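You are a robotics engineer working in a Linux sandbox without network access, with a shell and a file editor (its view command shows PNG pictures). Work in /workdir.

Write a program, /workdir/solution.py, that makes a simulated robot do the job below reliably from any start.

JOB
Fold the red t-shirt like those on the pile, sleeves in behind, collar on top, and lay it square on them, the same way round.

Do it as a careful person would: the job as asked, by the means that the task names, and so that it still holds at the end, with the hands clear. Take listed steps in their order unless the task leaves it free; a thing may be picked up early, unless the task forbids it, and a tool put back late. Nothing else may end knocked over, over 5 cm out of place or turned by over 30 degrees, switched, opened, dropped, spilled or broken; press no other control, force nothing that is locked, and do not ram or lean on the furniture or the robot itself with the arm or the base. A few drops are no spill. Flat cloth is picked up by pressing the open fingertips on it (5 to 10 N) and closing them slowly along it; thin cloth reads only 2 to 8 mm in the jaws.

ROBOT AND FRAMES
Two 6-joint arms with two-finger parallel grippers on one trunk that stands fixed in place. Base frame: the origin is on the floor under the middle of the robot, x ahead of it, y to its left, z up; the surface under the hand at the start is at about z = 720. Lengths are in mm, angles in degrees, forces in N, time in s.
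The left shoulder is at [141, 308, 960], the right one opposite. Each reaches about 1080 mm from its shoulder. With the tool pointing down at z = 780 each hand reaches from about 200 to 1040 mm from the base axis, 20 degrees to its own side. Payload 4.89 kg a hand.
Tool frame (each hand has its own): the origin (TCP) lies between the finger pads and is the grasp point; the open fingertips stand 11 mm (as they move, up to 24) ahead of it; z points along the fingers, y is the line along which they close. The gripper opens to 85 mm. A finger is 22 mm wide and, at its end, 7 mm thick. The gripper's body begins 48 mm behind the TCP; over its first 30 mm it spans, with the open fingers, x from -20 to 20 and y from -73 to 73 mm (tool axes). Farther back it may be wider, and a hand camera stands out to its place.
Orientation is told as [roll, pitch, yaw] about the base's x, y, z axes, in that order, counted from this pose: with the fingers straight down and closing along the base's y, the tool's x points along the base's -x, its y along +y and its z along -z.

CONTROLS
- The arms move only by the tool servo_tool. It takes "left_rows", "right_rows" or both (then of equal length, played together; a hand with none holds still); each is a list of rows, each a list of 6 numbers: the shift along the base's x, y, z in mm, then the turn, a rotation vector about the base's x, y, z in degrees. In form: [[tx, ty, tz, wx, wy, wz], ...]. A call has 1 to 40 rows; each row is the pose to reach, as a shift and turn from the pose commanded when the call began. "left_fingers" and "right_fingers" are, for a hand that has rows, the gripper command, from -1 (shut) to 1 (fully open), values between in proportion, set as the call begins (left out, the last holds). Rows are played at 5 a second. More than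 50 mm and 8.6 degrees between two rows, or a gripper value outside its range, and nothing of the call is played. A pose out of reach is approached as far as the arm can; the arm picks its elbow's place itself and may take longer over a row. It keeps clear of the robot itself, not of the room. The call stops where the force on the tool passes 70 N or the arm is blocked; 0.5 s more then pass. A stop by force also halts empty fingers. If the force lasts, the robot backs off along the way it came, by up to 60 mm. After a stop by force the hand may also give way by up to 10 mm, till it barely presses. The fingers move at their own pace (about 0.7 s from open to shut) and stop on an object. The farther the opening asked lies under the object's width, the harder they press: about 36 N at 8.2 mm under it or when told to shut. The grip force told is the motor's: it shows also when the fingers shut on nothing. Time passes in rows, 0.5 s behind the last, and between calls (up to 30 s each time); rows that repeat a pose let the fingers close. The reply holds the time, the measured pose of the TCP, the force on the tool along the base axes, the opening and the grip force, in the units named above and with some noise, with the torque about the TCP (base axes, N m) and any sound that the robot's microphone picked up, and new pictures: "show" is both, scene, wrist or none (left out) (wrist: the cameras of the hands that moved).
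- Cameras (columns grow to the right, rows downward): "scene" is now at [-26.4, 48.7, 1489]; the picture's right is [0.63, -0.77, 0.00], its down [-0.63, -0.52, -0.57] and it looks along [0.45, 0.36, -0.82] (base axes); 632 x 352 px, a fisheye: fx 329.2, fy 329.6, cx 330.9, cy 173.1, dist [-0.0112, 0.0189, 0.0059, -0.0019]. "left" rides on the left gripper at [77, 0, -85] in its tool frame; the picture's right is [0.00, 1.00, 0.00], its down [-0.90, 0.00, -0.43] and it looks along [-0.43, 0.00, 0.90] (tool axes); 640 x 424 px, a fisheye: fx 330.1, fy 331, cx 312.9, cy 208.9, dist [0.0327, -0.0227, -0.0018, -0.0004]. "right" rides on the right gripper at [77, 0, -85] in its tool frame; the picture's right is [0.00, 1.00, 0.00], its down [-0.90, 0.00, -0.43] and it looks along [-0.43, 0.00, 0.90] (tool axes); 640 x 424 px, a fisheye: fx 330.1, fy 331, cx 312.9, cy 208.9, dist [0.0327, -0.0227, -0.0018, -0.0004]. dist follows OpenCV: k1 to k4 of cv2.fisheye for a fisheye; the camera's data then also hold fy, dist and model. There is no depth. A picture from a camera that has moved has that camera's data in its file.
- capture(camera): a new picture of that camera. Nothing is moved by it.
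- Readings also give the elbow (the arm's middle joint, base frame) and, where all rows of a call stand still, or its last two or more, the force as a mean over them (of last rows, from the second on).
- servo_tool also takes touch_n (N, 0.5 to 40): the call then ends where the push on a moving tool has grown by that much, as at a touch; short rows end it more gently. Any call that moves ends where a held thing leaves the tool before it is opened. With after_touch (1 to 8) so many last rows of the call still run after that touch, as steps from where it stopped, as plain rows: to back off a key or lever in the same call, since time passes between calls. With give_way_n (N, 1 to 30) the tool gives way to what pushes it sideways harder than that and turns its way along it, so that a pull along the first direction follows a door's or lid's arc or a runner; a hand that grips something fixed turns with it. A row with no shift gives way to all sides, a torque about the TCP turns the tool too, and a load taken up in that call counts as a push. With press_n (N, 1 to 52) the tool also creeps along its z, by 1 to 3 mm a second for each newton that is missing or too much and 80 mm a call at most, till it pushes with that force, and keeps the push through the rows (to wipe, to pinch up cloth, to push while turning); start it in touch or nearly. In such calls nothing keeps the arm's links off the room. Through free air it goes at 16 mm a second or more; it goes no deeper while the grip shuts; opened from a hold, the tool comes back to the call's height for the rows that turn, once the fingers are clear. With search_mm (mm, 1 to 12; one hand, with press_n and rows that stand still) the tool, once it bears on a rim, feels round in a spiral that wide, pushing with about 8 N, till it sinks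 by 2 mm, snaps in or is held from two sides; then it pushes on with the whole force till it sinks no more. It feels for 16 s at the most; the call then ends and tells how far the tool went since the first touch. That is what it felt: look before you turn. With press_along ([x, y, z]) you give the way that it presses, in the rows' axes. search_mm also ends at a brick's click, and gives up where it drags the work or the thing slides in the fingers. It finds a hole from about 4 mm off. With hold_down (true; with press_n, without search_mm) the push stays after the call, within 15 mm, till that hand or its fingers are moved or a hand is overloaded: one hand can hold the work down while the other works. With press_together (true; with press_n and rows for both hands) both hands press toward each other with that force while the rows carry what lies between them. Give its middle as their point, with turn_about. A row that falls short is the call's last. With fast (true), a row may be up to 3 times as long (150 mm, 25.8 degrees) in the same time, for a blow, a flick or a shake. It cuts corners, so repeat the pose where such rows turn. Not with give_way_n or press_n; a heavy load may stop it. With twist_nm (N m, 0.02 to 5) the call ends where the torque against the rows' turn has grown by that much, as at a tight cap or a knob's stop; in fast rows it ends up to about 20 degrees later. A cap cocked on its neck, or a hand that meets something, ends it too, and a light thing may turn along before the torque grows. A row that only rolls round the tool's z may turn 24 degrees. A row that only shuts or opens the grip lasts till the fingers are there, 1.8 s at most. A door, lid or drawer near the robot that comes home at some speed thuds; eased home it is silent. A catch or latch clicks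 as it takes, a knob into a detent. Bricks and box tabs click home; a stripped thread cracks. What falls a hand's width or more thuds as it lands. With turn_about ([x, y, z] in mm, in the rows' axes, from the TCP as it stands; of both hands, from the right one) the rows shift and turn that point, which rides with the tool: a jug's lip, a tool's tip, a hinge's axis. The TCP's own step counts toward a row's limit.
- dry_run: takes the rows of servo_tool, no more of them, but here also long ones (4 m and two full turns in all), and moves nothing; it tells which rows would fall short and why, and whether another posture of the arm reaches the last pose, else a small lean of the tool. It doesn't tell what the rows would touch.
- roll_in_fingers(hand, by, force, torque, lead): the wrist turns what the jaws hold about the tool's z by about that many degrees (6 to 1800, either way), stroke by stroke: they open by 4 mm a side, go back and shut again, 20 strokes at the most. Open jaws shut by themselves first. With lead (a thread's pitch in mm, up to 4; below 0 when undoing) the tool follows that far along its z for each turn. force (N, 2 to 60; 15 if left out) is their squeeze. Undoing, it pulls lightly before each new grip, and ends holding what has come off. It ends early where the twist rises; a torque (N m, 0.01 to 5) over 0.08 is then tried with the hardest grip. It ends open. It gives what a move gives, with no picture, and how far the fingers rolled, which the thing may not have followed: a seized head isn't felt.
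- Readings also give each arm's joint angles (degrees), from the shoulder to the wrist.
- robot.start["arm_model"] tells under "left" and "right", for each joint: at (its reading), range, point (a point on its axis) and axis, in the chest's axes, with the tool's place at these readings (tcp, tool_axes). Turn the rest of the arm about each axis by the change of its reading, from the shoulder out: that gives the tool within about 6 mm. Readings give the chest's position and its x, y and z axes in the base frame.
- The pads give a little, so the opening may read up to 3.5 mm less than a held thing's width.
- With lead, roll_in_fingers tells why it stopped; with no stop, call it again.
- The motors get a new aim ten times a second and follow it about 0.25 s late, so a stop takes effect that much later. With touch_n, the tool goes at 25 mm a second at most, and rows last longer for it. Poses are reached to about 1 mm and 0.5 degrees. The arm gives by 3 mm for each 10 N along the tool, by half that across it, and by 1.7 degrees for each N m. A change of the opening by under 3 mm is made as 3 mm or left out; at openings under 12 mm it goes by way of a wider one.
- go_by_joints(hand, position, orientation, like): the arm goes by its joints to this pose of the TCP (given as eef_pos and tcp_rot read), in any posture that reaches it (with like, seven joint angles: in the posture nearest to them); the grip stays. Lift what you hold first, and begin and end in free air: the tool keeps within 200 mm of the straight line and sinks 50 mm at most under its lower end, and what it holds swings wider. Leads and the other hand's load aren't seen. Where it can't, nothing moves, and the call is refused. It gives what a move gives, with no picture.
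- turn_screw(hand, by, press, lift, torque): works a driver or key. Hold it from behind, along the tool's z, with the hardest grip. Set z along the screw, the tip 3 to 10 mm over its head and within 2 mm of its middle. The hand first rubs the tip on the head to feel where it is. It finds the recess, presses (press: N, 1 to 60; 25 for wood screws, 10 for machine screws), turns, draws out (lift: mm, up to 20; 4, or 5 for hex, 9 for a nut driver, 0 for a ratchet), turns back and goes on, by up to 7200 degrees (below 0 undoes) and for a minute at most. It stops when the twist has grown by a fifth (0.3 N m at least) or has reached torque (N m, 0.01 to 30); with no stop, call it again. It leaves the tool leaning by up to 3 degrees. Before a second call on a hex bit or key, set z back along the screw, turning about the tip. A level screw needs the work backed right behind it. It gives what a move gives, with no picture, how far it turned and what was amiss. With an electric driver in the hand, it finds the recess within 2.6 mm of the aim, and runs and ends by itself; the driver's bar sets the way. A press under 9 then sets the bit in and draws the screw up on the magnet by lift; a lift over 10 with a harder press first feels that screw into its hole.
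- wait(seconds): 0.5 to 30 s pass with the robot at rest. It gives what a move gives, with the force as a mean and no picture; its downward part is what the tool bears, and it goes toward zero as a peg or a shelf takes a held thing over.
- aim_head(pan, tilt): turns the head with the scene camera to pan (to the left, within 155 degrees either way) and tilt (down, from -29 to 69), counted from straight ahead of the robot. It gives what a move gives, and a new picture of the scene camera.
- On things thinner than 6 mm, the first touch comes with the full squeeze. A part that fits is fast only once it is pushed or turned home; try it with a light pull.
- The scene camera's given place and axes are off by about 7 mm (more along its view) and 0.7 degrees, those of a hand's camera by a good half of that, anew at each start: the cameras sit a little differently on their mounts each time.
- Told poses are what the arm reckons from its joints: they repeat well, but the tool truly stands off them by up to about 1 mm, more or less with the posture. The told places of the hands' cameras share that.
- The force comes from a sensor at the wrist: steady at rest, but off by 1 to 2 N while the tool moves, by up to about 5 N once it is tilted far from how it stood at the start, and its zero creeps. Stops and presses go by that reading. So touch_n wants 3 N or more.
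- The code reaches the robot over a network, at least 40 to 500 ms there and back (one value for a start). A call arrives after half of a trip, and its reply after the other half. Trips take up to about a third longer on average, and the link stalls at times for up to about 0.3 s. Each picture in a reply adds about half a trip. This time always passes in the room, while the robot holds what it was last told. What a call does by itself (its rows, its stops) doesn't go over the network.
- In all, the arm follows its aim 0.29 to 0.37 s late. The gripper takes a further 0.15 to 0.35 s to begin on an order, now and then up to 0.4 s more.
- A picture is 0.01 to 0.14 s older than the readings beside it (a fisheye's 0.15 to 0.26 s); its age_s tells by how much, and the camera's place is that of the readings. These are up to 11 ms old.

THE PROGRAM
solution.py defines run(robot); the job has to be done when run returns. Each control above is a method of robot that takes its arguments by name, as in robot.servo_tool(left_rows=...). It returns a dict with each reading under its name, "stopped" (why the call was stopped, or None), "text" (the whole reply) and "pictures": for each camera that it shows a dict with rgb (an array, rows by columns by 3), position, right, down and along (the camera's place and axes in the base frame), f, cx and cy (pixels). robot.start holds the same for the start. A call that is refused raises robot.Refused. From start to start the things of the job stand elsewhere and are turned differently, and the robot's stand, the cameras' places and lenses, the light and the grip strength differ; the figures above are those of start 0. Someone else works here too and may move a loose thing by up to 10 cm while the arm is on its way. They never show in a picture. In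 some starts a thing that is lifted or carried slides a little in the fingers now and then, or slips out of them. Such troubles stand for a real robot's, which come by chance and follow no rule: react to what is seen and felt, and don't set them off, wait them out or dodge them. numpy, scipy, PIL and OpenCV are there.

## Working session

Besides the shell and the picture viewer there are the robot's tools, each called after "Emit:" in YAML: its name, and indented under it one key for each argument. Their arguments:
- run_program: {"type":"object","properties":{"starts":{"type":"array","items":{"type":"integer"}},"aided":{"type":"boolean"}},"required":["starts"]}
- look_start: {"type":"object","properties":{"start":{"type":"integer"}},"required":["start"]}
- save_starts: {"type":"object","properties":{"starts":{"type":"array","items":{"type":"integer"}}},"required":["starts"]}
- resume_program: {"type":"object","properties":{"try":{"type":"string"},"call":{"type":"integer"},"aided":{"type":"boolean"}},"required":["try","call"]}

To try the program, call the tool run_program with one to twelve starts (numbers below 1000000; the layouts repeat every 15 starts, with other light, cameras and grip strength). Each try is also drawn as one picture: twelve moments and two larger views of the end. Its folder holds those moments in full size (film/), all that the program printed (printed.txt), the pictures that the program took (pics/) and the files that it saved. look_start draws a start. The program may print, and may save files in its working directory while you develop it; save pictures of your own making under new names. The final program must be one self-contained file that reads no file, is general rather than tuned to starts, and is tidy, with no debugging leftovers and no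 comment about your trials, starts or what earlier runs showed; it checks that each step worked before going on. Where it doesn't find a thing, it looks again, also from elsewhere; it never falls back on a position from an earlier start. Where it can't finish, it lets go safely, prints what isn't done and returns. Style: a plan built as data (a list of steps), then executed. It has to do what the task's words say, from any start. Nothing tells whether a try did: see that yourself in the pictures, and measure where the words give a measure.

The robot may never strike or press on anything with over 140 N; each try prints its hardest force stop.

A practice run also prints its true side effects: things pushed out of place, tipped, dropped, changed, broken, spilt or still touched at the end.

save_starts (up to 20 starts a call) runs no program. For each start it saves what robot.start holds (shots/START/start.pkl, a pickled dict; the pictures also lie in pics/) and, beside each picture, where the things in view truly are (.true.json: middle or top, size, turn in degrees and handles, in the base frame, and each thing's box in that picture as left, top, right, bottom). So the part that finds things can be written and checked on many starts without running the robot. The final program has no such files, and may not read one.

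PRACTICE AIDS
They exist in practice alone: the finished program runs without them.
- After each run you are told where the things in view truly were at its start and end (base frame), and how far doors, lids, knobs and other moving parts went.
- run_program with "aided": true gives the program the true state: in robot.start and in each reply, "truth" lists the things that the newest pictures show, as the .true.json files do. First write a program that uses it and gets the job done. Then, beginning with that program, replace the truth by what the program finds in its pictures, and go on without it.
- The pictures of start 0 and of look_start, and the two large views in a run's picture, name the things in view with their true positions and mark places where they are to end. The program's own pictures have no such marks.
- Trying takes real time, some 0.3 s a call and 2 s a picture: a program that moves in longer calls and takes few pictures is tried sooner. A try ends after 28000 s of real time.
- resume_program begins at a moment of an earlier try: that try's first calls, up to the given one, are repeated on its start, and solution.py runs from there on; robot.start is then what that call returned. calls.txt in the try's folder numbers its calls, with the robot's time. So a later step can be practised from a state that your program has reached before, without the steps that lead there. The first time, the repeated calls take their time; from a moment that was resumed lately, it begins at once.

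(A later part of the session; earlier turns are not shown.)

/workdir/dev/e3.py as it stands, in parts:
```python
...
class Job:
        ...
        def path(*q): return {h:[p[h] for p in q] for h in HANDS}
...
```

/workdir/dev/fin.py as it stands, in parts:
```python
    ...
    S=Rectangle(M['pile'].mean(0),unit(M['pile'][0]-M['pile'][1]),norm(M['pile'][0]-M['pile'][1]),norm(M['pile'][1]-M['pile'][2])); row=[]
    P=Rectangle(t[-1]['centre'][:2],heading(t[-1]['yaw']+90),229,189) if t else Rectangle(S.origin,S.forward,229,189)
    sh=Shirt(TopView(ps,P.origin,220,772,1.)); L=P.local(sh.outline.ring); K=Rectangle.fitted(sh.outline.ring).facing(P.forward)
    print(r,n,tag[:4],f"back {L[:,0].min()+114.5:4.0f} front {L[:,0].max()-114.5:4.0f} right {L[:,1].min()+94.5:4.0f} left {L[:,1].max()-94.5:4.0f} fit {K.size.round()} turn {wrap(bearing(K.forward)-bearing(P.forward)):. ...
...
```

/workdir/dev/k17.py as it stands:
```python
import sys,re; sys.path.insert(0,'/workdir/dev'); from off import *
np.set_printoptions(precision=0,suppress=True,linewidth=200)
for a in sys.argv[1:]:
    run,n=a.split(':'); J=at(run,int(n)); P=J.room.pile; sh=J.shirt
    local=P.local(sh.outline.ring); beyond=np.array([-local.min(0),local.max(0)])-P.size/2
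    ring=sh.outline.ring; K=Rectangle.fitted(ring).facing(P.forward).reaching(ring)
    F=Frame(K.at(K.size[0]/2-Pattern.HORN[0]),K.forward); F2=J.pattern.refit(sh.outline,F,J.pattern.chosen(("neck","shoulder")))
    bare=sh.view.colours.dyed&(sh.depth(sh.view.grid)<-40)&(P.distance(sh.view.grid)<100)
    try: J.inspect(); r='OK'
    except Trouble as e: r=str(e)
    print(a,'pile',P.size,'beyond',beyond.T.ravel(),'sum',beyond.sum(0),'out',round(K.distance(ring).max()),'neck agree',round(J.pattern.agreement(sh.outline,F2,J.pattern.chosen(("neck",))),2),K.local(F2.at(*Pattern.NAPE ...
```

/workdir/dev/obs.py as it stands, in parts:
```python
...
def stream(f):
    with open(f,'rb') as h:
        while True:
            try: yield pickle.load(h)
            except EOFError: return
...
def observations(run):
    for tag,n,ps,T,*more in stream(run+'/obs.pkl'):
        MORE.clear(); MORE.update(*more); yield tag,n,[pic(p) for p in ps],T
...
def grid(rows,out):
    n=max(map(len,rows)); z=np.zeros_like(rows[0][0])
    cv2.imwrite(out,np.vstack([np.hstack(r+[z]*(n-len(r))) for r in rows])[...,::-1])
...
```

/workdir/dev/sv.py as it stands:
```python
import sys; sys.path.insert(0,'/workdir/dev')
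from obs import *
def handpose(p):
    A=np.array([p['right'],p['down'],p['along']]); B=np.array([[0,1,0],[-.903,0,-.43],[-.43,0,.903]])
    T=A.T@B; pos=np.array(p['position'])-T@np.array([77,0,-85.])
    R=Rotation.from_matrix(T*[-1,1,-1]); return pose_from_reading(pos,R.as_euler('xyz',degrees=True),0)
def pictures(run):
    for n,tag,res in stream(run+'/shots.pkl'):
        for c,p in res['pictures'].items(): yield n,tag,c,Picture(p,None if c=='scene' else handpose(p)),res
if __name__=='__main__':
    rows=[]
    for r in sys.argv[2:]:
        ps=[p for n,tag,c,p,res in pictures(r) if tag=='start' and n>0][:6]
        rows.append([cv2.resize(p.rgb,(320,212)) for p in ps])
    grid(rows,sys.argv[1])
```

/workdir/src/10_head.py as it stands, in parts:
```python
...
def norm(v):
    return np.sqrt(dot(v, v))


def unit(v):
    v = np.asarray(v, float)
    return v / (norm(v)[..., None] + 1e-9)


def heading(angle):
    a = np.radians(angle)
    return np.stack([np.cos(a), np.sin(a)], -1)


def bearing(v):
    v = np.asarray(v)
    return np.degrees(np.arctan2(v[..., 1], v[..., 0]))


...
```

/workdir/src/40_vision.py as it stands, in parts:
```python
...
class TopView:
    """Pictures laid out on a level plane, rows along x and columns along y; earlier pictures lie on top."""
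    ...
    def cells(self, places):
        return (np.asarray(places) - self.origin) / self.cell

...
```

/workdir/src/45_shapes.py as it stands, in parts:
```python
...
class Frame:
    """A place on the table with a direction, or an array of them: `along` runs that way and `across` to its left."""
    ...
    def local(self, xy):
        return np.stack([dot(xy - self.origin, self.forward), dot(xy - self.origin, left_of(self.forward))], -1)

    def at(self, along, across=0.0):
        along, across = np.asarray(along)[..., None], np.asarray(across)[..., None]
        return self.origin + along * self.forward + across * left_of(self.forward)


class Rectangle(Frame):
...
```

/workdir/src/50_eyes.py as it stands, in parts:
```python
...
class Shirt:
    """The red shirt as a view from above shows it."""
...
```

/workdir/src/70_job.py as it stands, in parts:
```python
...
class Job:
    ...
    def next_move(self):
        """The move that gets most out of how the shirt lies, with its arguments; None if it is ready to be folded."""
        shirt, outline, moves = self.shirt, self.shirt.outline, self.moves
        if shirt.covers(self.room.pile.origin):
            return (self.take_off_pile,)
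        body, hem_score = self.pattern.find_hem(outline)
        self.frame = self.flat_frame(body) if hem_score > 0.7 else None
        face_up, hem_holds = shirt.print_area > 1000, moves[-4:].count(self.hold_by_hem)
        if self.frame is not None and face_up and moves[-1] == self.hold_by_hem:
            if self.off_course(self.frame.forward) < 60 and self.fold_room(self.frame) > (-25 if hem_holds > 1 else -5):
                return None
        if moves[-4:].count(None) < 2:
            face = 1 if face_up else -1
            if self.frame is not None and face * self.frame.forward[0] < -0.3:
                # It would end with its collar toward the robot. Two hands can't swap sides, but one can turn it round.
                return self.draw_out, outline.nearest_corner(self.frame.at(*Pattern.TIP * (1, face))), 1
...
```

```bash
cd /workdir && sed -n '/^>> stack/,$p' runs/025_start38/log.txt | grep -v 'CTX' | cut -c1-250 | head -130
```

```text
>> stack
  = folded R([528.4 -94.5] -17.8 [418.7 182.3])
#131 [2045] t=260.2 n=11 left=1.0 right=1.0  |l 452 245 1219.9 r -0 0 -24 F -0 0 0 w85.1 |r 215 -748 1129.3 r 0 9 -65 F -0 -0 1 w85.1
  = pile R([ 217.6 -753.5] -53.7 [230.4 189.8])
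>> route_to_berth R([528.4 -94.5] -17.8 [418.7 182.3])
  = route_to_berth [[ 514.4 -376.3]]
>> shove_pile [ 514.4 -376.3]
  push R([ 217.6 -753.5] -53.7 [230.4 189.8]) -> R([ 514.4 -376.3] -22.7 [230.4 189.8]) (np.False_,)
#133 [2054] t=264.4 n=7 right=1.0  |l 452 244 1219.8 r 0 0 -24 F -0 0 -0 w85.1 |r 108 -834 849.5 r 0 0 -144 F 0 -0 1 w85.1
#134 [2057] t=265.6 n=2   |r 108 -834 779.1 r -0 0 -144 F -0 -0 0 w85.1
#135 [2060] t=268.1 n=9 touch_n=6  |r 108 -834 734.6 r -0 0 -144 F -0 -0 1 w85.1
#136 [2080] t=276.7 n=40   |r 462 -502 735.1 r -0 0 -113 F 0 0 1 w85.1
#137 [2082] t=278.0 n=3   |r 461 -502 849.0 r 0 -0 -113 F 0 -0 -0 w85.1
#138 [2085] t=280.6 n=10 left=1.0 right=1.0  |l 452 245 1219.8 r 0 0 -24 F -0 0 0 w85.1 |r 483 -378 1129.9 r -0 6 5 F -0 -0 0 w85.1
  = pile R([ 505.6 -377.6] -20.8 [229.6 190.3])
#140 [2093] t=284.2 n=8 left=0.32 right=0.32  |l 524 -23 808.3 r -0 0 -108 F 0 0 0 w56.4 |r 483 -150 807.6 r 0 0 72 F -0 -1 0 w56.1
   dry: every row is in reach
  = can_follow True
  = has_moved False
  = has_moved False
#143 [2102] t=285.4 n=1   |l 524 -23 762.8 r -0 0 -108 F -0 -0 -0 w56.4 |r 482 -150 762.1 r 0 0 72 F -0 -1 1 w56.1
#144 [2121] t=287.2 n=6 touch_n=6 touch |l 524 -23 744.7 r -0 0 -108 F -0 -0 3 w56.4
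#145 [2144] t=289.0 n=6 touch_n=6 touch |r 483 -151 744.2 r 0 0 72 F -1 -0 4 w56.4
#146 [2217] t=292.5 n=1 left=-1.0 right=-1.0  |l 524 -24 748.4 r -0 -0 -108 F -2 -1 9 w6.9 |r 483 -151 748.2 r -0 0 72 F 1 -1 11 w7.6
#147 [2365] t=300.5 n=37   |l 442 -281 806.3 r 14 0 -111 F 0 -0 -0 w6.3 |r 395 -407 805.7 r -10 2 69 F 1 -1 0 w7.3
#148 [2423] t=303.6 n=9 left=-0.29 right=-0.29  |l 405 -267 895.6 r 14 0 -111 F -0 -0 -1 w29.7 |r 357 -393 895.3 r -10 2 69 F 0 -0 -0 w30.4
#149 [2428] t=307.0 n=9 left=1.0 right=1.0  |l 431 -118 1219.7 r -17 -10 -35 F -1 0 0 w85.1 |r 421 -428 1219.4 r 10 7 -36 F -0 -0 0 w84.8
OBS shove_pile 151 [ 501.6 -377.6] area 45120.0 print 6660.0 {'centre': [498.0, -376.0, 775.0], 'top_z': 800.0, 'own_corners': [[581.0, -325.0, 777.0], [537.0, -456.0, 779.0], [570.0, -358.0, 778.0], [557.0, -412.0, 763.0]], 'lies_open': 0.31, 'neck'
>> inspect
  = folded R([ 504.4 -377.7] -20.9 [229.8 196.7])
  = neck [ 596.7 -424.6]
!! trouble in inspect the collar does not show in the middle on top
#152 [2436] t=309.8 n=6 left=0.18  |l 431 -118 1219.6 r -16 -10 -36 F -0 0 1 w50.5
#153 [2439] t=312.3 n=6 right=0.18  |r 421 -429 1219.3 r 10 7 -36 F -0 -1 0 w50.2
  = put_down None
#154 [2443] t=315.1 n=8 left=1.0 right=1.0  |l 429 -119 1219.7 r -16 -10 -36 F -1 0 1 w85.1 |r 421 -428 1219.4 r 10 7 -36 F -0 -0 0 w85.1
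OBS inspect 156 [ 501.6 -378.6] area 45156.0 print 6692.0 {'centre': [498.0, -376.0, 775.0], 'top_z': 800.0, 'own_corners': [[581.0, -325.0, 777.0], [537.0, -456.0, 779.0], [570.0, -358.0, 778.0], [557.0, -412.0, 763.0]], 'lies_open': 0.31, 'neck': [
>> return_pile
>> shove_pile [ 217.6 -753.5]
  push R([ 505.6 -377.6] -20.8 [229.6 190.3]) -> R([ 217.6 -753.5] -54.1 [229.6 190.3]) (np.True_,)
#157 [2451] t=318.1 n=10 right=1.0  |l 452 245 1220.1 r 0 0 -24 F -0 -0 -0 w85.1 |r 555 -246 849.3 r -0 36 69 F 2 -0 0 w85.1
#158 [2454] t=319.1 n=2   |r 555 -246 784.1 r -0 36 69 F 1 -0 0 w85.1
#159 [2457] t=321.6 n=9 touch_n=6  |r 555 -247 738.8 r -0 36 69 F 2 -0 0 w85.1
#160 [2520] t=324.8 n=39  STOP stopped in row 14 (right hand): the force on the tool passed its limit at 70 N (the readings are from after the stop); the commanded pose is now the measured one |r 505 -398 746.4 r -0 36 60 F 2 1 3 w86.8
      stops so far: 1, the hardest at 70 N
#161 [2535] t=326.1 n=3   |r 505 -398 849.2 r -0 36 60 F 2 0 -0 w85.1
      stops so far: 1, the hardest at 70 N
#162 [2541] t=329.3 n=12 left=1.0 right=1.0  |l 205 -232 1220.0 r -12 -28 -71 F -0 1 1 w85.1 |r 108 -773 1219.3 r 13 10 -73 F 0 -1 1 w85.1
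      stops so far: 1, the hardest at 70 N
#165 [2550] t=332.5 n=7 left=1.0 right=1.0  |l 372 -161 1220.3 r -16 -16 -46 F -1 1 1 w85.1 |r 396 -546 1218.9 r 8 11 -47 F -1 -0 1 w85.1
      stops so far: 1, the hardest at 70 N
OBS shove_pile 167 [ 445.6 -493.5] area 45516.0 print 6740.0 {'centre': [443.0, -489.0, 774.0], 'top_z': 800.0, 'own_corners': [[536.0, -458.0, 776.0], [463.0, -576.0, 778.0], [517.0, -488.0, 777.0], [492.0, -537.0, 763.0]], 'lies_open': 0.31, 'neck'
>> shove_pile [ 217.6 -753.5]
  push R([ 450.6 -493.6] -54.1 [229.6 190.3]) -> R([ 217.6 -753.5] -29.6 [229.6 190.3]) (np.True_,)
#168 [2558] t=335.2 n=8 right=1.0  |l 452 245 1219.9 r -0 0 -24 F -1 -0 0 w85.1 |r 565 -413 848.6 r -0 36 36 F 1 0 1 w85.1
      stops so far: 1, the hardest at 70 N
#169 [2563] t=336.4 n=2   |r 565 -413 782.7 r 0 36 36 F 1 0 1 w85.1
      stops so far: 1, the hardest at 70 N
#170 [2579] t=338.9 n=9 touch_n=6  |r 564 -413 737.8 r -0 36 36 F 1 0 1 w85.1
      stops so far: 1, the hardest at 70 N
#171 [2703] t=343.8 n=30  STOP stopped in row 22 (right hand): the force on the tool passed its limit at 70 N (the readings are from after the stop); the commanded pose is now the measured one |r 346 -574 743.8 r -1 36 53 F 2 1 1 w85.1
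      stops so far: 2, the hardest at 70 N
#172 [2709] t=345.9 n=3   |r 348 -574 849.7 r -1 36 53 F 1 0 0 w85.1
      stops so far: 2, the hardest at 70 N
#173 [2715] t=349.6 n=11 left=1.0 right=1.0  |l 204 -233 1219.6 r -12 -28 -71 F -1 0 1 w85.1 |r 108 -774 1219.3 r 13 10 -73 F -0 -0 0 w85.1
      stops so far: 2, the hardest at 70 N
#176 [2722] t=351.2 n=3 left=1.0 right=1.0  |l 226 -224 1219.8 r -13 -24 -68 F -1 0 1 w85.1 |r 139 -755 1219.4 r 14 18 -68 F -1 -1 0 w85.1
      stops so far: 2, the hardest at 70 N
OBS shove_pile 178 [ 236.6 -661.5] area 45788.0 print 6744.0 {'centre': [234.0, -657.0, 774.0], 'top_z': 800.0, 'own_corners': [[322.0, -612.0, 775.0], [267.0, -739.0, 777.0], [308.0, -644.0, 776.0], [290.0, -697.0, 763.0]], 'lies_open': 0.31, 'neck'
>> shove_pile [ 217.6 -753.5]
  push R([ 242.4 -660.1] -29.6 [229.6 190.3]) -> R([ 205.4 -748.4] -15.8 [229.6 190.3]) (np.True_,)
!! trouble in shove_pile no hand gets behind the pile
!! trouble in return_pile no hand gets behind the pile
>> take_off_pile
#179 [2731] t=354.7 n=9 right=0.06  |l 452 244 1219.5 r -0 0 -24 F -1 -1 0 w85.1 |r 315 -656 850.5 r 0 0 -30 F -0 -0 1 w45.2
      stops so far: 2, the hardest at 70 N
  = has_moved False
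#181 [2739] t=355.7 n=1   |r 314 -655 805.1 r 0 0 -30 F 0 -0 1 w45.2
      stops so far: 2, the hardest at 70 N
#182 [2766] t=357.3 n=14 touch_n=6 touch |r 315 -656 789.5 r -0 0 -30 F -0 0 4 w45.5
      stops so far: 2, the hardest at 70 N
#183 [2822] t=360.0 n=1 right=-1.0  |r 315 -656 790.6 r 0 0 -30 F 1 -1 7 w5.3
      stops so far: 2, the hardest at 70 N
#184 [2949] t=368.4 n=39   |r 451 4 751.9 r 0 0 90 F 0 -2 2 w4.0
      stops so far: 2, the hardest at 70 N
#185 [2979] t=371.5 n=9 right=0.06  |r 452 44 842.0 r 0 0 90 F 0 -0 0 w44.9
      stops so far: 2, the hardest at 70 N
#186 [2984] t=374.7 n=13 left=1.0 right=1.0  |l 452 244 1219.8 r -0 0 -24 F -0 -1 -0 w85.1 |r 272 -697 1129.3 r 0 17 -53 F -0 0 1 w84.8
      stops so far: 2, the hardest at 70 N
  = pile R([ 247.6 -652.7] -24.7 [233.  188.9])
  = take_off_pile F([452.    4.2] -90.0)
#188 [2993] t=378.2 n=9 left=1.0 right=1.0  |l 443 -79 1219.7 r -12 6 -24 F -1 0 0 w85.1 |r 377 -262 1220.0 r 10 6 -23 F -0 -0 0 w84.8
      stops so far: 2, the hardest at 70 N
OBS take_off_pile 190 [ 466.  -152.8] area 44064.0 print 2804.0 {'centre': [458.0, -149.0, 736.0], 'top_z': 769.0, 'own_corners': [[461.0, -337.0, 769.0], [513.0, -318.0, 722.0], [450.0, -7.0, 742.0], [443.0, -132.0, 721.0]], 'lies_open': 0.31, 'neck
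  = find_hem (F([ 370.7 -342.2] 85.5) 0.44)
  = find_sleeve (F([ 125.2 -237.3] 21.0) 0.92 -1)
>> hold_by_sleeves F([ 125.2 -237.3] 21.0)
#191 [3010] t=385.6 n=12 left=-0.06 right=-0.06  |l 437 32 810.9 r -0 0 -179 F -1 -0 -0 w40.3 |r 495 -336 810.4 r 0 -0 22 F 0 -1 0 w40.3
      stops so far: 2, the hardest at 70 N
  = has_moved False
  = has_moved False
#194 [3019] t=386.8 n=1   |l 436 32 765.4 r -0 0 -179 F -0 -0 0 w40.3 |r 495 -336 765.5 r 0 -0 22 F 0 -0 1 w40.3
      stops so far: 2, the hardest at 70 N
#195 [3042] t=388.6 n=6 touch_n=6 touch |l 438 32 747.4 r 0 0 -179 F -1 -0 2 w40.3
      stops so far: 2, the hardest at 70 N
#196 [3066] t=390.2 n=6 touch_n=6 touch |r 496 -336 751.5 r 0 -0 22 F 0 -1 3 w40.3
      stops so far: 2, the hardest at 70 N
#197 [3093] t=391.7 n=1 left=-1.0 right=-1.0  |l 438 31 748.5 r 0 0 -179 F -0 -2 4 w3.6 |r 495 -335 752.1 r 0 -0 22 F 0 3 5 w5.0
      stops so far: 2, the hardest at 70 N
#198 [3148] t=395.6 n=12   |l 690 -31 1129.6 r 0 0 -172 F -0 -1 -0 w3.3 |r 784 -384 1128.8 r -0 0 28 F 0 0 0 w4.3
      stops so far: 2, the hardest at 70 N
#199 [3170] t=397.2 n=7 touch_n=3.5 touch |l 687 -17 1130.6 r 0 0 -172 F 0 -3 -1 w3.6 |r 788 -396 1128.7 r -0 0 28 F -0 2 -0 w4.3
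      stops so far: 2, the hardest at 70 N
#200 [3219] t=400.7 n=14   |l 283 -134 750.5 r 0 -0 -172 F 1 -2 2 w3.3 |r 381 -499 752.5 r 0 -0 28 F 2 1 5 w4.3
      stops so far: 2, the hardest at 70 N
#201 [3268] t=404.7 n=9 left=0.06 right=0.06  |l 244 -144 839.6 r -0 -0 -172 F -0 -1 -1 w45.5 |r 342 -510 840.6 r -0 -0 28 F 0 0 -0 w44.9
      stops so far: 2, the hardest at 70 N
  = hold_by_sleeves F([ 332.  -315.8] 15.0)
#202 [3275] t=407.6 n=11 left=1.0 right=1.0  |l 469 -76 1219.3 r -15 -3 -26 F -0 0 -0 w85.1 |r 435 -334 1220.5 r 11 6 -26 F -0 -1 0 w84.8
      stops so far: 2, the hardest at 70 N
#205 [3282] t=409.5 n=4 left=1.0 right=1.0  |l 384 -133 1219.5 r -14 -1 -38 F -1 -0 -0 w85.1 |r 374 -313 1221.1 r 2 10 -38 F 0 0 0 w84.8
      stops so far: 2, the hardest at 70 N
OBS hold_by_sleeves 207 [ 394.2 -308. ] area 83692.0 print 3148.0 {'centre': [375.0, -297.0, 729.0], 'top_z': 756.0, 'own_corners': [[306.0, -498.0, 732.0], [435.0, -510.0, 722.0], [551.0, -199.0, 726.0], [382.0, -199.0, 727.0]], 'lies_open': 0.56, '
  = find_hem (F([ 419.8 -127.7] -116.5) 0.50)
  = find_sleeve (F([ 334.1 -531.6] 94.2) 0.92 -1)
>> draw_out [ 553.5 -200.9]
#208 [3292] t=413.4 n=7 right=0.06  |l 453 245 1219.7 r -0 -0 -24 F -1 -0 -0 w85.1 |r 534 -208 811.1 r -0 -0 18 F -0 -0 0 w44.9
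      stops so far: 2, the hardest at 70 N
  = has_moved False
#210 [3296] t=414.4 n=1   |r 534 -208 764.9 r -0 -0 18 F 0 -0 0 w44.9
```

```bash
cd /workdir && sed -n '/^>> stack/,$p' runs/025_start56/log.txt | grep -v 'CTX\|stops so far' | cut -c1-230 | head -120; ls runs/025_start38/film; sed -n 158,166p runs/025_start38/calls.txt | cut -c1-200
```

```text
>> stack
  = folded R([ 515.4 -206.8] -38.7 [433.3 179.2])
#123 [2028] t=268.7 n=10 left=1.0 right=1.0  |l 450 240 1219.8 r 0 -0 -25 F 0 0 -1 w85.2 |r 172 -761 1130.1 r 0 11 -72 F 0 0 1 w85.2
  = pile R([ 170.3 -755.7] -19.3 [227.8 185.7])
>> route_to_berth R([ 515.4 -206.8] -38.7 [433.3 179.2])
  = route_to_berth [[ 286.  -787.5]
 [ 427.3 -456.4]]
>> shove_pile [ 286.  -787.5]
  push R([ 170.3 -755.7] -19.3 [227.8 185.7]) -> R([ 286.  -787.5] -11.5 [227.8 185.7]) (np.False_,)
#125 [2041] t=274.9 n=11 right=1.0  |l 450 240 1220.0 r 0 -0 -25 F 0 0 -0 w85.2 |r 20 -703 849.5 r -0 36 160 F 1 -1 -1 w85.2
#126 [2042] t=276.2 n=2   |r 21 -703 783.7 r -0 36 161 F 1 0 0 w85.2
#127 [2046] t=278.8 n=9 touch_n=6  |r 20 -703 739.4 r -0 36 161 F 0 -0 0 w85.2
#128 [2053] t=281.7 n=13  STOP stopped in row 11 (right hand): the force on the tool passed its limit at 70 N (the readings are from after the stop); the commanded pose is now the measured one |r 133 -752 743.3 r -2 36 167 F -2 -1
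#129 [2057] t=284.0 n=3   |r 132 -753 849.3 r -1 36 167 F 1 -0 -0 w85.2
#130 [2062] t=287.9 n=11 left=1.0 right=1.0  |l 450 240 1220.0 r 0 -0 -25 F -0 -0 0 w85.2 |r 269 -761 1129.8 r 0 6 -59 F 0 -0 1 w85.2
  = pile R([ 259.8 -771.6] -8.5 [224.9 185.2])
>> route_to_berth R([ 515.4 -206.8] -38.7 [433.3 179.2])
  = route_to_berth [[ 299.5 -776.7]
 [ 407.8 -433.3]]
>> shove_pile [ 299.5 -776.7]
  push R([ 259.8 -771.6] -8.5 [224.9 185.2]) -> R([ 299.5 -776.7] -5.9 [224.9 185.2]) (np.False_,)
#132 [2078] t=295.4 n=11 right=1.0  |l 450 240 1220.0 r 0 -0 -25 F -1 -0 0 w85.2 |r 103 -749 849.3 r 0 36 171 F 1 -1 -0 w85.2
#133 [2081] t=296.7 n=2   |r 104 -748 784.4 r 0 36 172 F 0 -0 0 w85.2
#134 [2085] t=299.3 n=9 touch_n=6  |r 103 -748 739.1 r 0 36 172 F 1 -0 0 w85.2
#135 [2090] t=301.8 n=8   |r 142 -761 739.0 r 0 36 174 F 0 -1 -1 w85.2
#136 [2092] t=303.2 n=3   |r 142 -760 849.0 r 0 36 174 F 1 -0 -0 w85.2
#137 [2096] t=306.2 n=11 left=1.0 right=1.0  |l 451 241 1220.0 r 0 -0 -25 F -0 0 0 w85.2 |r 282 -750 1128.9 r 0 6 -56 F -0 -0 1 w85.2
  = pile R([ 293.  -772.2] -4.0 [225.3 185.6])
>> route_to_berth R([ 515.4 -206.8] -38.7 [433.3 179.2])
  = route_to_berth [[ 390.  -425.5]]
>> shove_pile [ 390.  -425.5]
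  push R([ 293.  -772.2] -4.0 [225.3 185.6]) -> R([ 390.  -425.5] -27.2 [225.3 185.6]) (np.False_,)
#139 [2111] t=313.7 n=7 right=1.0  |l 451 240 1220.0 r 0 -0 -25 F 0 -0 0 w85.2 |r 284 -908 849.7 r 0 18 -94 F 0 -0 1 w85.2
#140 [2114] t=314.9 n=2   |r 283 -908 783.1 r 0 18 -94 F 1 -0 1 w85.2
#141 [2118] t=317.6 n=9 touch_n=6  |r 283 -908 737.4 r 0 18 -94 F 1 -0 1 w85.2
#142 [2134] t=324.6 n=31   |r 327 -547 738.3 r 0 18 -117 F 1 -0 1 w85.2
#143 [2136] t=326.1 n=3   |r 327 -546 849.4 r 0 18 -117 F 1 -0 0 w85.2
#144 [2140] t=328.9 n=10 left=1.0 right=1.0  |l 450 241 1220.1 r 0 -0 -25 F -0 0 1 w85.2 |r 414 -426 1129.7 r 0 14 -1 F -1 0 1 w85.2
  = pile R([ 384.1 -438.4] -25.4 [225.5 185.7])
#146 [2151] t=334.9 n=9 left=0.32 right=0.32  |l 544 -146 809.3 r 0 -0 -129 F -0 0 0 w56.4 |r 462 -248 808.1 r 0 0 51 F 0 0 1 w56.4
   dry: every row is in reach
  = can_follow True
  = has_moved False
  = has_moved False
#149 [2163] t=337.1 n=1   |l 545 -146 763.0 r 0 -0 -129 F -0 -0 -0 w56.4 |r 462 -248 762.5 r 0 0 51 F 0 -0 0 w56.4
#150 [2183] t=339.1 n=6 touch_n=6 touch |l 545 -147 744.4 r 0 -0 -129 F -1 0 3 w56.4
#151 [2214] t=341.1 n=6 touch_n=6 touch |r 462 -248 744.7 r 0 0 51 F 0 0 3 w56.4
#152 [2365] t=346.9 n=1 left=-1.0 right=-1.0  |l 546 -148 748.5 r 0 -0 -129 F 0 -0 8 w6.8 |r 463 -248 748.2 r 0 0 51 F -1 -1 12 w6.4
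#153 [2548] t=354.4 n=33   |l 338 -338 808.1 r 0 -12 -115 F 0 0 1 w6.0 |r 284 -457 806.9 r 8 14 66 F -0 -0 1 w6.0
#154 [2603] t=357.7 n=9 left=-0.29 right=-0.29  |l 302 -320 897.6 r -0 -12 -115 F 0 0 -0 w30.0 |r 248 -440 896.3 r 8 14 66 F 0 -1 1 w30.0
#155 [2608] t=361.5 n=10 left=1.0 right=1.0  |l 349 -163 1220.0 r -16 -11 -47 F 0 1 -0 w85.2 |r 396 -474 1219.3 r 2 15 -48 F -0 -0 1 w85.2
OBS shove_pile 157 [ 383.1 -443.4] area 45892.0 print 3764.0 {'centre': [379.0, -438.0, 774.0], 'top_z': 796.0, 'own_corners': [[477.0, -430.0, 769.0], [390.0, -566.0, 748.0], [459.0, -451.0, 768.0], [408.0, -408.0, 791.0]], 'lies
>> inspect
  = folded R([ 384.3 -444.2] -25.2 [238.9 201. ])
  = neck [ 483.6 -477.4]
>> return_pile
>> shove_pile [ 293.  -772.2]
  push R([ 384.1 -438.4] -25.4 [225.5 185.7]) -> R([ 293.  -772.2] -5.1 [225.5 185.7]) (np.True_,)
#158 [2618] t=365.3 n=10 right=1.0  |l 451 241 1219.8 r -0 0 -25 F 0 -0 0 w85.2 |r 443 -315 849.2 r 0 18 65 F -1 0 1 w85.2
#159 [2620] t=366.6 n=2   |r 442 -315 782.0 r 0 18 65 F -1 -0 1 w85.2
#160 [2624] t=369.2 n=9 touch_n=6  |r 442 -315 737.3 r 0 18 65 F -1 0 1 w85.2
#161 [2787] t=376.0 n=30   |r 305 -636 736.9 r 0 18 85 F -1 -1 0 w85.2
#162 [2790] t=377.4 n=3   |r 305 -636 849.1 r -0 18 85 F -0 -0 -0 w85.2
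#163 [2796] t=381.5 n=12 left=1.0 right=1.0  |l 244 -220 1219.8 r -13 -30 -66 F 0 1 0 w85.2 |r 181 -765 1218.6 r 12 6 -69 F 0 -1 0 w85.2
OBS shove_pile 165 [ 290.  -773.2] area 43528.0 print 3808.0 {'centre': [288.0, -771.0, 773.0], 'top_z': 795.0, 'own_corners': [[378.0, -734.0, 768.0], [338.0, -889.0, 746.0], [367.0, -759.0, 767.0], [306.0, -734.0, 791.0]], 'lies
>> shove_pile [ 259.8 -771.6]
  push R([ 290.4 -767.2] -5.1 [225.5 185.7]) -> R([ 260.1 -765.7] -0.7 [225.5 185.7]) (np.True_,)
#166 [2807] t=385.8 n=9 right=1.0  |l 451 241 1219.4 r 0 -0 -25 F -0 -0 -0 w85.2 |r 446 -782 849.3 r 0 18 -5 F -1 -0 1 w85.2
#167 [2809] t=387.0 n=2   |r 446 -781 781.9 r 0 18 -5 F -0 0 1 w85.2
#168 [2818] t=389.7 n=9 touch_n=6  |r 446 -781 736.6 r 0 18 -5 F -1 0 1 w85.2
#169 [2847] t=391.9 n=7   |r 416 -767 736.3 r -0 18 -1 F -1 0 1 w85.2
#170 [2853] t=393.3 n=3   |r 416 -767 849.0 r 0 18 -1 F -1 0 1 w85.2
#171 [2857] t=396.0 n=9 left=1.0 right=1.0  |l 228 -223 1219.7 r -12 -29 -68 F 1 2 0 w85.2 |r 151 -770 1218.5 r 12 8 -71 F 1 -1 1 w85.2
OBS shove_pile 173 [ 261.1 -773.7] area 43584.0 print 3988.0 {'centre': [262.0, -775.0, 773.0], 'top_z': 795.0, 'own_corners': [[347.0, -728.0, 768.0], [324.0, -887.0, 743.0], [339.0, -754.0, 767.0], [276.0, -736.0, 791.0]], 'lies
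>> shove_pile [ 170.3 -755.7]
  push R([ 263.3 -769.6] -0.7 [225.5 185.7]) -> R([ 170.  -757.4] -14.2 [225.5 185.7]) (np.True_,)
#174 [2867] t=399.8 n=9 right=1.0  |l 452 241 1219.7 r -0 0 -25 F 0 0 0 w85.2 |r 421 -771 849.1 r 0 36 -1 F -2 0 2 w85.2
#175 [2869] t=401.1 n=2   |r 421 -772 783.4 r 0 36 -1 F -2 1 2 w85.2
#176 [2872] t=403.7 n=9 touch_n=6  |r 421 -772 738.3 r 0 36 -1 F -1 0 2 w85.2
#177 [2919] t=407.1 n=12   |r 323 -796 738.4 r -0 36 -14 F -1 0 2 w85.2
#178 [2921] t=408.5 n=3   |r 323 -796 849.3 r -0 36 -14 F -2 -0 2 w85.2
#179 [2926] t=411.4 n=10 left=1.0 right=1.0  |l 180 -234 1219.5 r -11 -29 -75 F 0 1 0 w85.2 |r 54 -772 1218.9 r 13 10 -76 F 1 0 0 w85.2
OBS shove_pile 181 [ 166.  -768.4] area 44828.0 print 3872.0 {'centre': [162.0, -767.0, 773.0], 'top_z': 795.0, 'own_corners': [[253.0, -732.0, 768.0], [208.0, -887.0, 743.0], [241.0, -757.0, 766.0], [181.0, -730.0, 791.0]], 'lies
>> return_pile
TRUTH {'red t-shirt': ([162.0, -767.0, 773.0], None), 'folded teal t-shirt': ([269.0, -769.0, 751.0], -92.0), 'folded yellow t-shirt': ([182.0, -767.0, 730.0], -99.0), 'game leg': ([-388.0, -841.0, 770.0], -135.0), 'green game dec
00_0s.png
01_28s.png
02_51s.png
03_78s.png
04_105s.png
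05_136s.png
06_188s.png
07_237s.png
08_301s.png
09_375s.png
10_468s.png
11_564s.png
158 315.2 s capture
159 315.3 s capture
160 318.1 s servo_tool
161 319.1 s servo_tool
162 321.6 s servo_tool
163 324.8 s servo_tool
164 326.1 s servo_tool
165 329.3 s servo_tool
166 329.4 s capture
```

View /workdir/runs/025_start56/film.png

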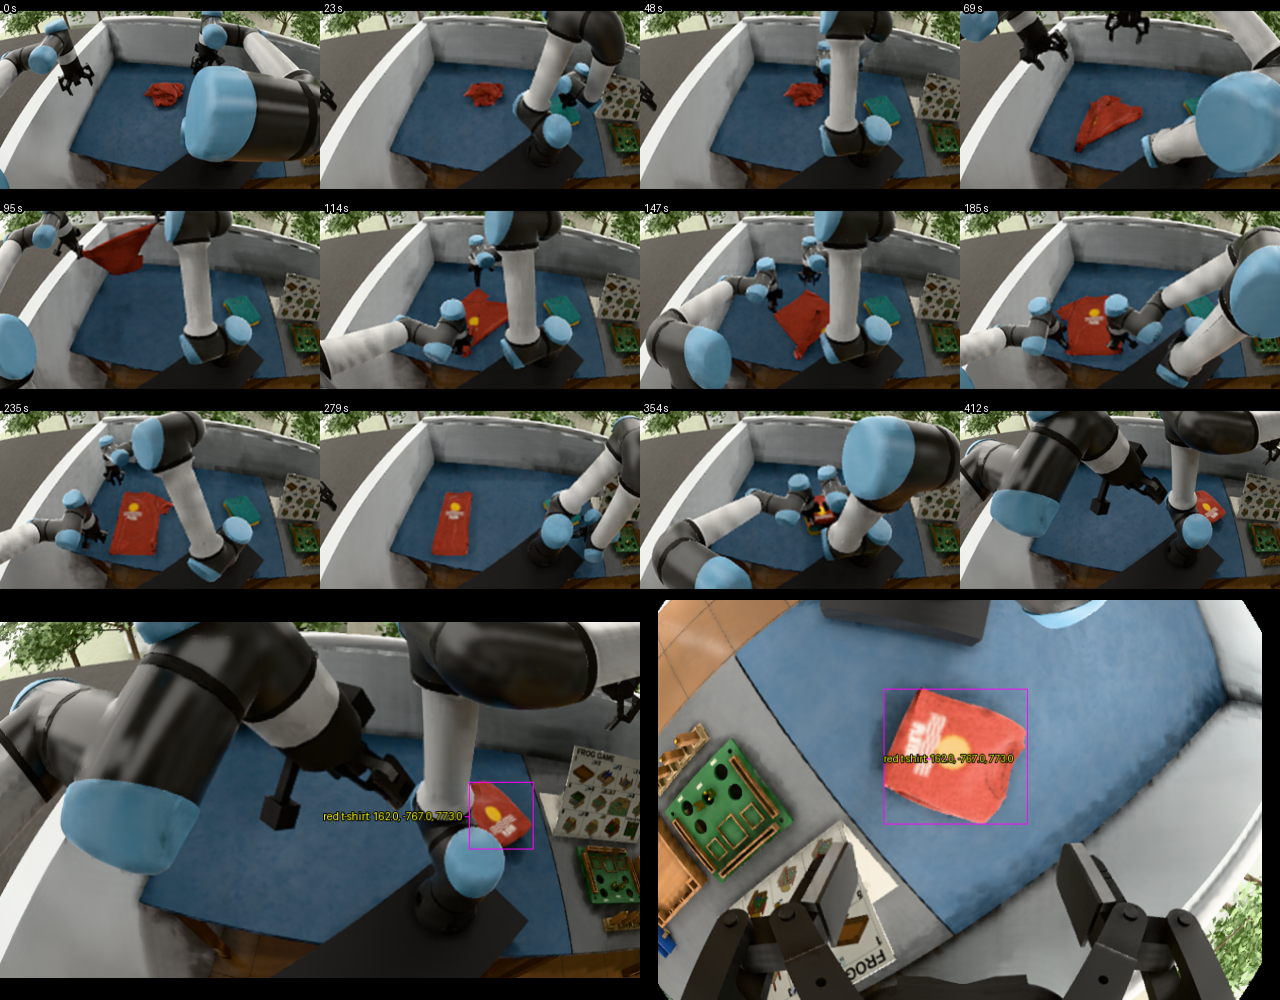

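```bash
cd /workdir && export OMP_NUM_THREADS=1 && rm -f view/*.png; cat > /tmp/e5.py <<'EOF'
import sys; sys.path.insert(0,'/workdir/dev'); from ed import *
sub('/workdir/dev/fin.py',"""    P=Rectangle(t[-1]['centre'][:2],heading(t[-1]['yaw']+90),229,189) if t else Rectangle(S.origin,S.forward,229,189)
""","""    tt=[x for q in stream(f'runs/{r}/shots.pkl') if q[0]<=n for x in q[2].get('truth') or [] if 'teal' in x['name']]
    P=Rectangle(tt[-1]['centre'][:2],heading(tt[-1]['yaw']+90),229,189) if tt else Rectangle(S.origin,S.forward,229,189)
    if norm(P.origin-S.origin)>25: P=Rectangle(S.origin,S.forward,229,189)
    if norm(P.origin-M['middle'])>60: continue
""")
EOF
python3 /tmp/e5.py; python3 dev/fin.py view/c.png 025_start{34,35,37,38,39,44,56} | cut -c1-250; python3 dev/k17.py 025_start38:151 025_start34:262 025_start35:125 025_start39:104 025_start44:149 025_start56:157 025_start37:126 | cut -c1-200
cat > dev/hh.py <<'EOF'
"""hh.py out RUN... : before/after each hem hold"""
import sys,re,ast; sys.path.insert(0,'/workdir/dev')
from sv import *
ims=[]
for r in sys.argv[2:]:
    O=list(observations('runs/'+r))
    for i,(tag,n,ps,T) in enumerate(O):
        if tag!='hold_by_hem' or n-O[i-1][1]<7: continue
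        face=[]
        for o in (O[i-1],O[i]):
            face.append(Shirt(TopView(o[2],np.array(o[3]['centre'][:2]),400,727,2.)).print_area>1000)
        C=np.array(T['own_corners'])[:,:2]; neck=np.array(T['neck'][:2]); mid=np.array(T['centre'][:2])
        f=unit(neck-C[:2].mean(0)); F=Frame(neck,f); a=np.arange(30,-450,-2.); c=np.arange(220,-220,-2.); pts=F.at(a[:,None]+0*c,c[None]+0*a[:,None]); v=TopView(ps,mid,400,727,1.5)
        im=cv2.remap(v.rgb,v.cells(pts)[...,::-1].astype('f4'),None,cv2.INTER_LINEAR)
        for q in C[:2]: l=F.local(q); cv2.circle(im,(int(110-l[1]/2),int(15-l[0]/2)),2,(0,255,255),-1)
        cv2.putText(im,f"{r.split('start')[1]}#{n} {O[i-1][0][8:11]} {'FLIP' if face[0]!=face[1] else ''} {bearing(f):.0f} L{norm(neck-C[:2].mean(0)):.0f}",(2,12),0,.42,(255,255,255)); ims.append(im)
grid([ims[i:i+8] for i in range(0,len(ims),8)],sys.argv[1])
EOF
python3 dev/hh.py view/a.png 022_start{15,16,17,18,19,20,21,23,25,26,27,28}; python3 dev/hh.py view/b.png 025_start{30,31,32,34,35,36,37,38,39,41,44,56}
```

```text
025_start34 262 stac back    3 front   14 right   -9 left   11 fit [224. 195.] turn 1.6 out 12 | mid [-5.  1.] top 795.0 hem [[77.0, 48.0], [76.0, -66.0]] neck [117.   3.] pile [-1. -0.] 1.3
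025_start35 125 stac back    3 front   10 right   -7 left   10 fit [222. 195.] turn 0.5 out 10 | mid [-3.  2.] top 798.0 hem [[83.0, 54.0], [74.0, -44.0]] neck [113.  -8.] pile [-2.  1.] 0.4
025_start37 126 stac back    3 front   -1 right  -15 left   23 fit [217. 189.] turn -3.6 out 26 | mid [-8. -2.] top 804.0 hem [[51.0, 113.0], [31.0, -99.0]] neck [105. -14.] pile [-1.  1.] -0.3
025_start38 151 shov back   -6 front   -0 right   -7 left   16 fit [227. 198.] turn -0.1 out 8 | mid [-9.  2.] top 800.0 hem [[50.0, 79.0], [56.0, -59.0]] neck [110. -13.] pile [-2.  3.] 0.2
025_start39 104 stac back    0 front   -2 right  -10 left    9 fit [215. 194.] turn 0.9 out 11 | mid [-8. -2.] top 798.0 hem [[69.0, 50.0], [72.0, -73.0]] neck [106. -11.] pile [-3. -0.] 0.4
025_start44 149 stac back   -3 front   -5 right   -8 left    3 fit [215. 192.] turn -1.0 out 8 | mid [-8. -2.] top 805.0 hem [[39.0, 86.0], [48.0, -82.0]] neck [100. -11.] pile [-3. -1.] 0.3
025_start56 157 shov back   -7 front    9 right  -18 left    3 fit [233. 204.] turn 1.2 out 9 | mid [-6. -5.] top 796.0 hem [[78.0, 45.0], [60.0, -116.0]] neck [116.   9.] pile [-2. -3.] 0.6
025_start56 165 shov back   -6 front    3 right  -10 left    8 fit [225. 200.] turn -1.9 out 8 | mid [-5.  1.] top 795.0 hem [[81.0, 46.0], [55.0, -112.0]] neck [118.   8.] pile [0. 0.] 0.0
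025_start56 173 shov back   -1 front    5 right  -17 left    1 fit [224. 199.] turn -0.5 out 7 | mid [ 2. -9.] top 795.0 hem [[86.0, 39.0], [65.0, -121.0]] neck [124.   2.] pile [0. 0.] 0.0
025_start56 181 shov back   -5 front    5 right  -20 left    3 fit [229. 202.] turn 5.7 out 6 | mid [ -5. -11.] top 795.0 hem [[74.0, 45.0], [69.0, -116.0]] neck [115.  12.] pile [0. 0.] 0.0
025_start38:151 pile [230. 190.] beyond [ 4. -1.  8. 11.] sum [ 3. 18.] out 8 neck agree 0.98 [103. -10.] hollow 4 OK
025_start34:262 pile [228. 186.] beyond [-4. 12. 10. 10.] sum [ 9. 20.] out 9 neck agree 0.99 [98. -1.] hollow 13 OK
025_start35:125 pile [228. 187.] beyond [-5.  8.  8.  8.] sum [ 4. 16.] out 6 neck agree 0.99 [97. -7.] hollow 13 OK
025_start39:104 pile [226. 185.] beyond [-2. -1. 11. 10.] sum [-3. 21.] out 8 neck agree 0.99 [95. -6.] hollow 12 OK
025_start44:149 pile [228. 187.] beyond [-0. -5.  7.  4.] sum [-5. 11.] out 5 neck agree 1.0 [95. -6.] hollow 11 OK
025_start56:157 pile [226. 186.] beyond [ 7. 10. 16.  7.] sum [16. 23.] out 4 neck agree 0.99 [104.  12.] hollow 6 OK
025_start37:126 pile [228. 190.] beyond [-4. -2. 15. 19.] sum [-6. 34.] out 25 neck agree 0.99 [97. -3.] hollow 8 something sticks out of the folded shirt
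```

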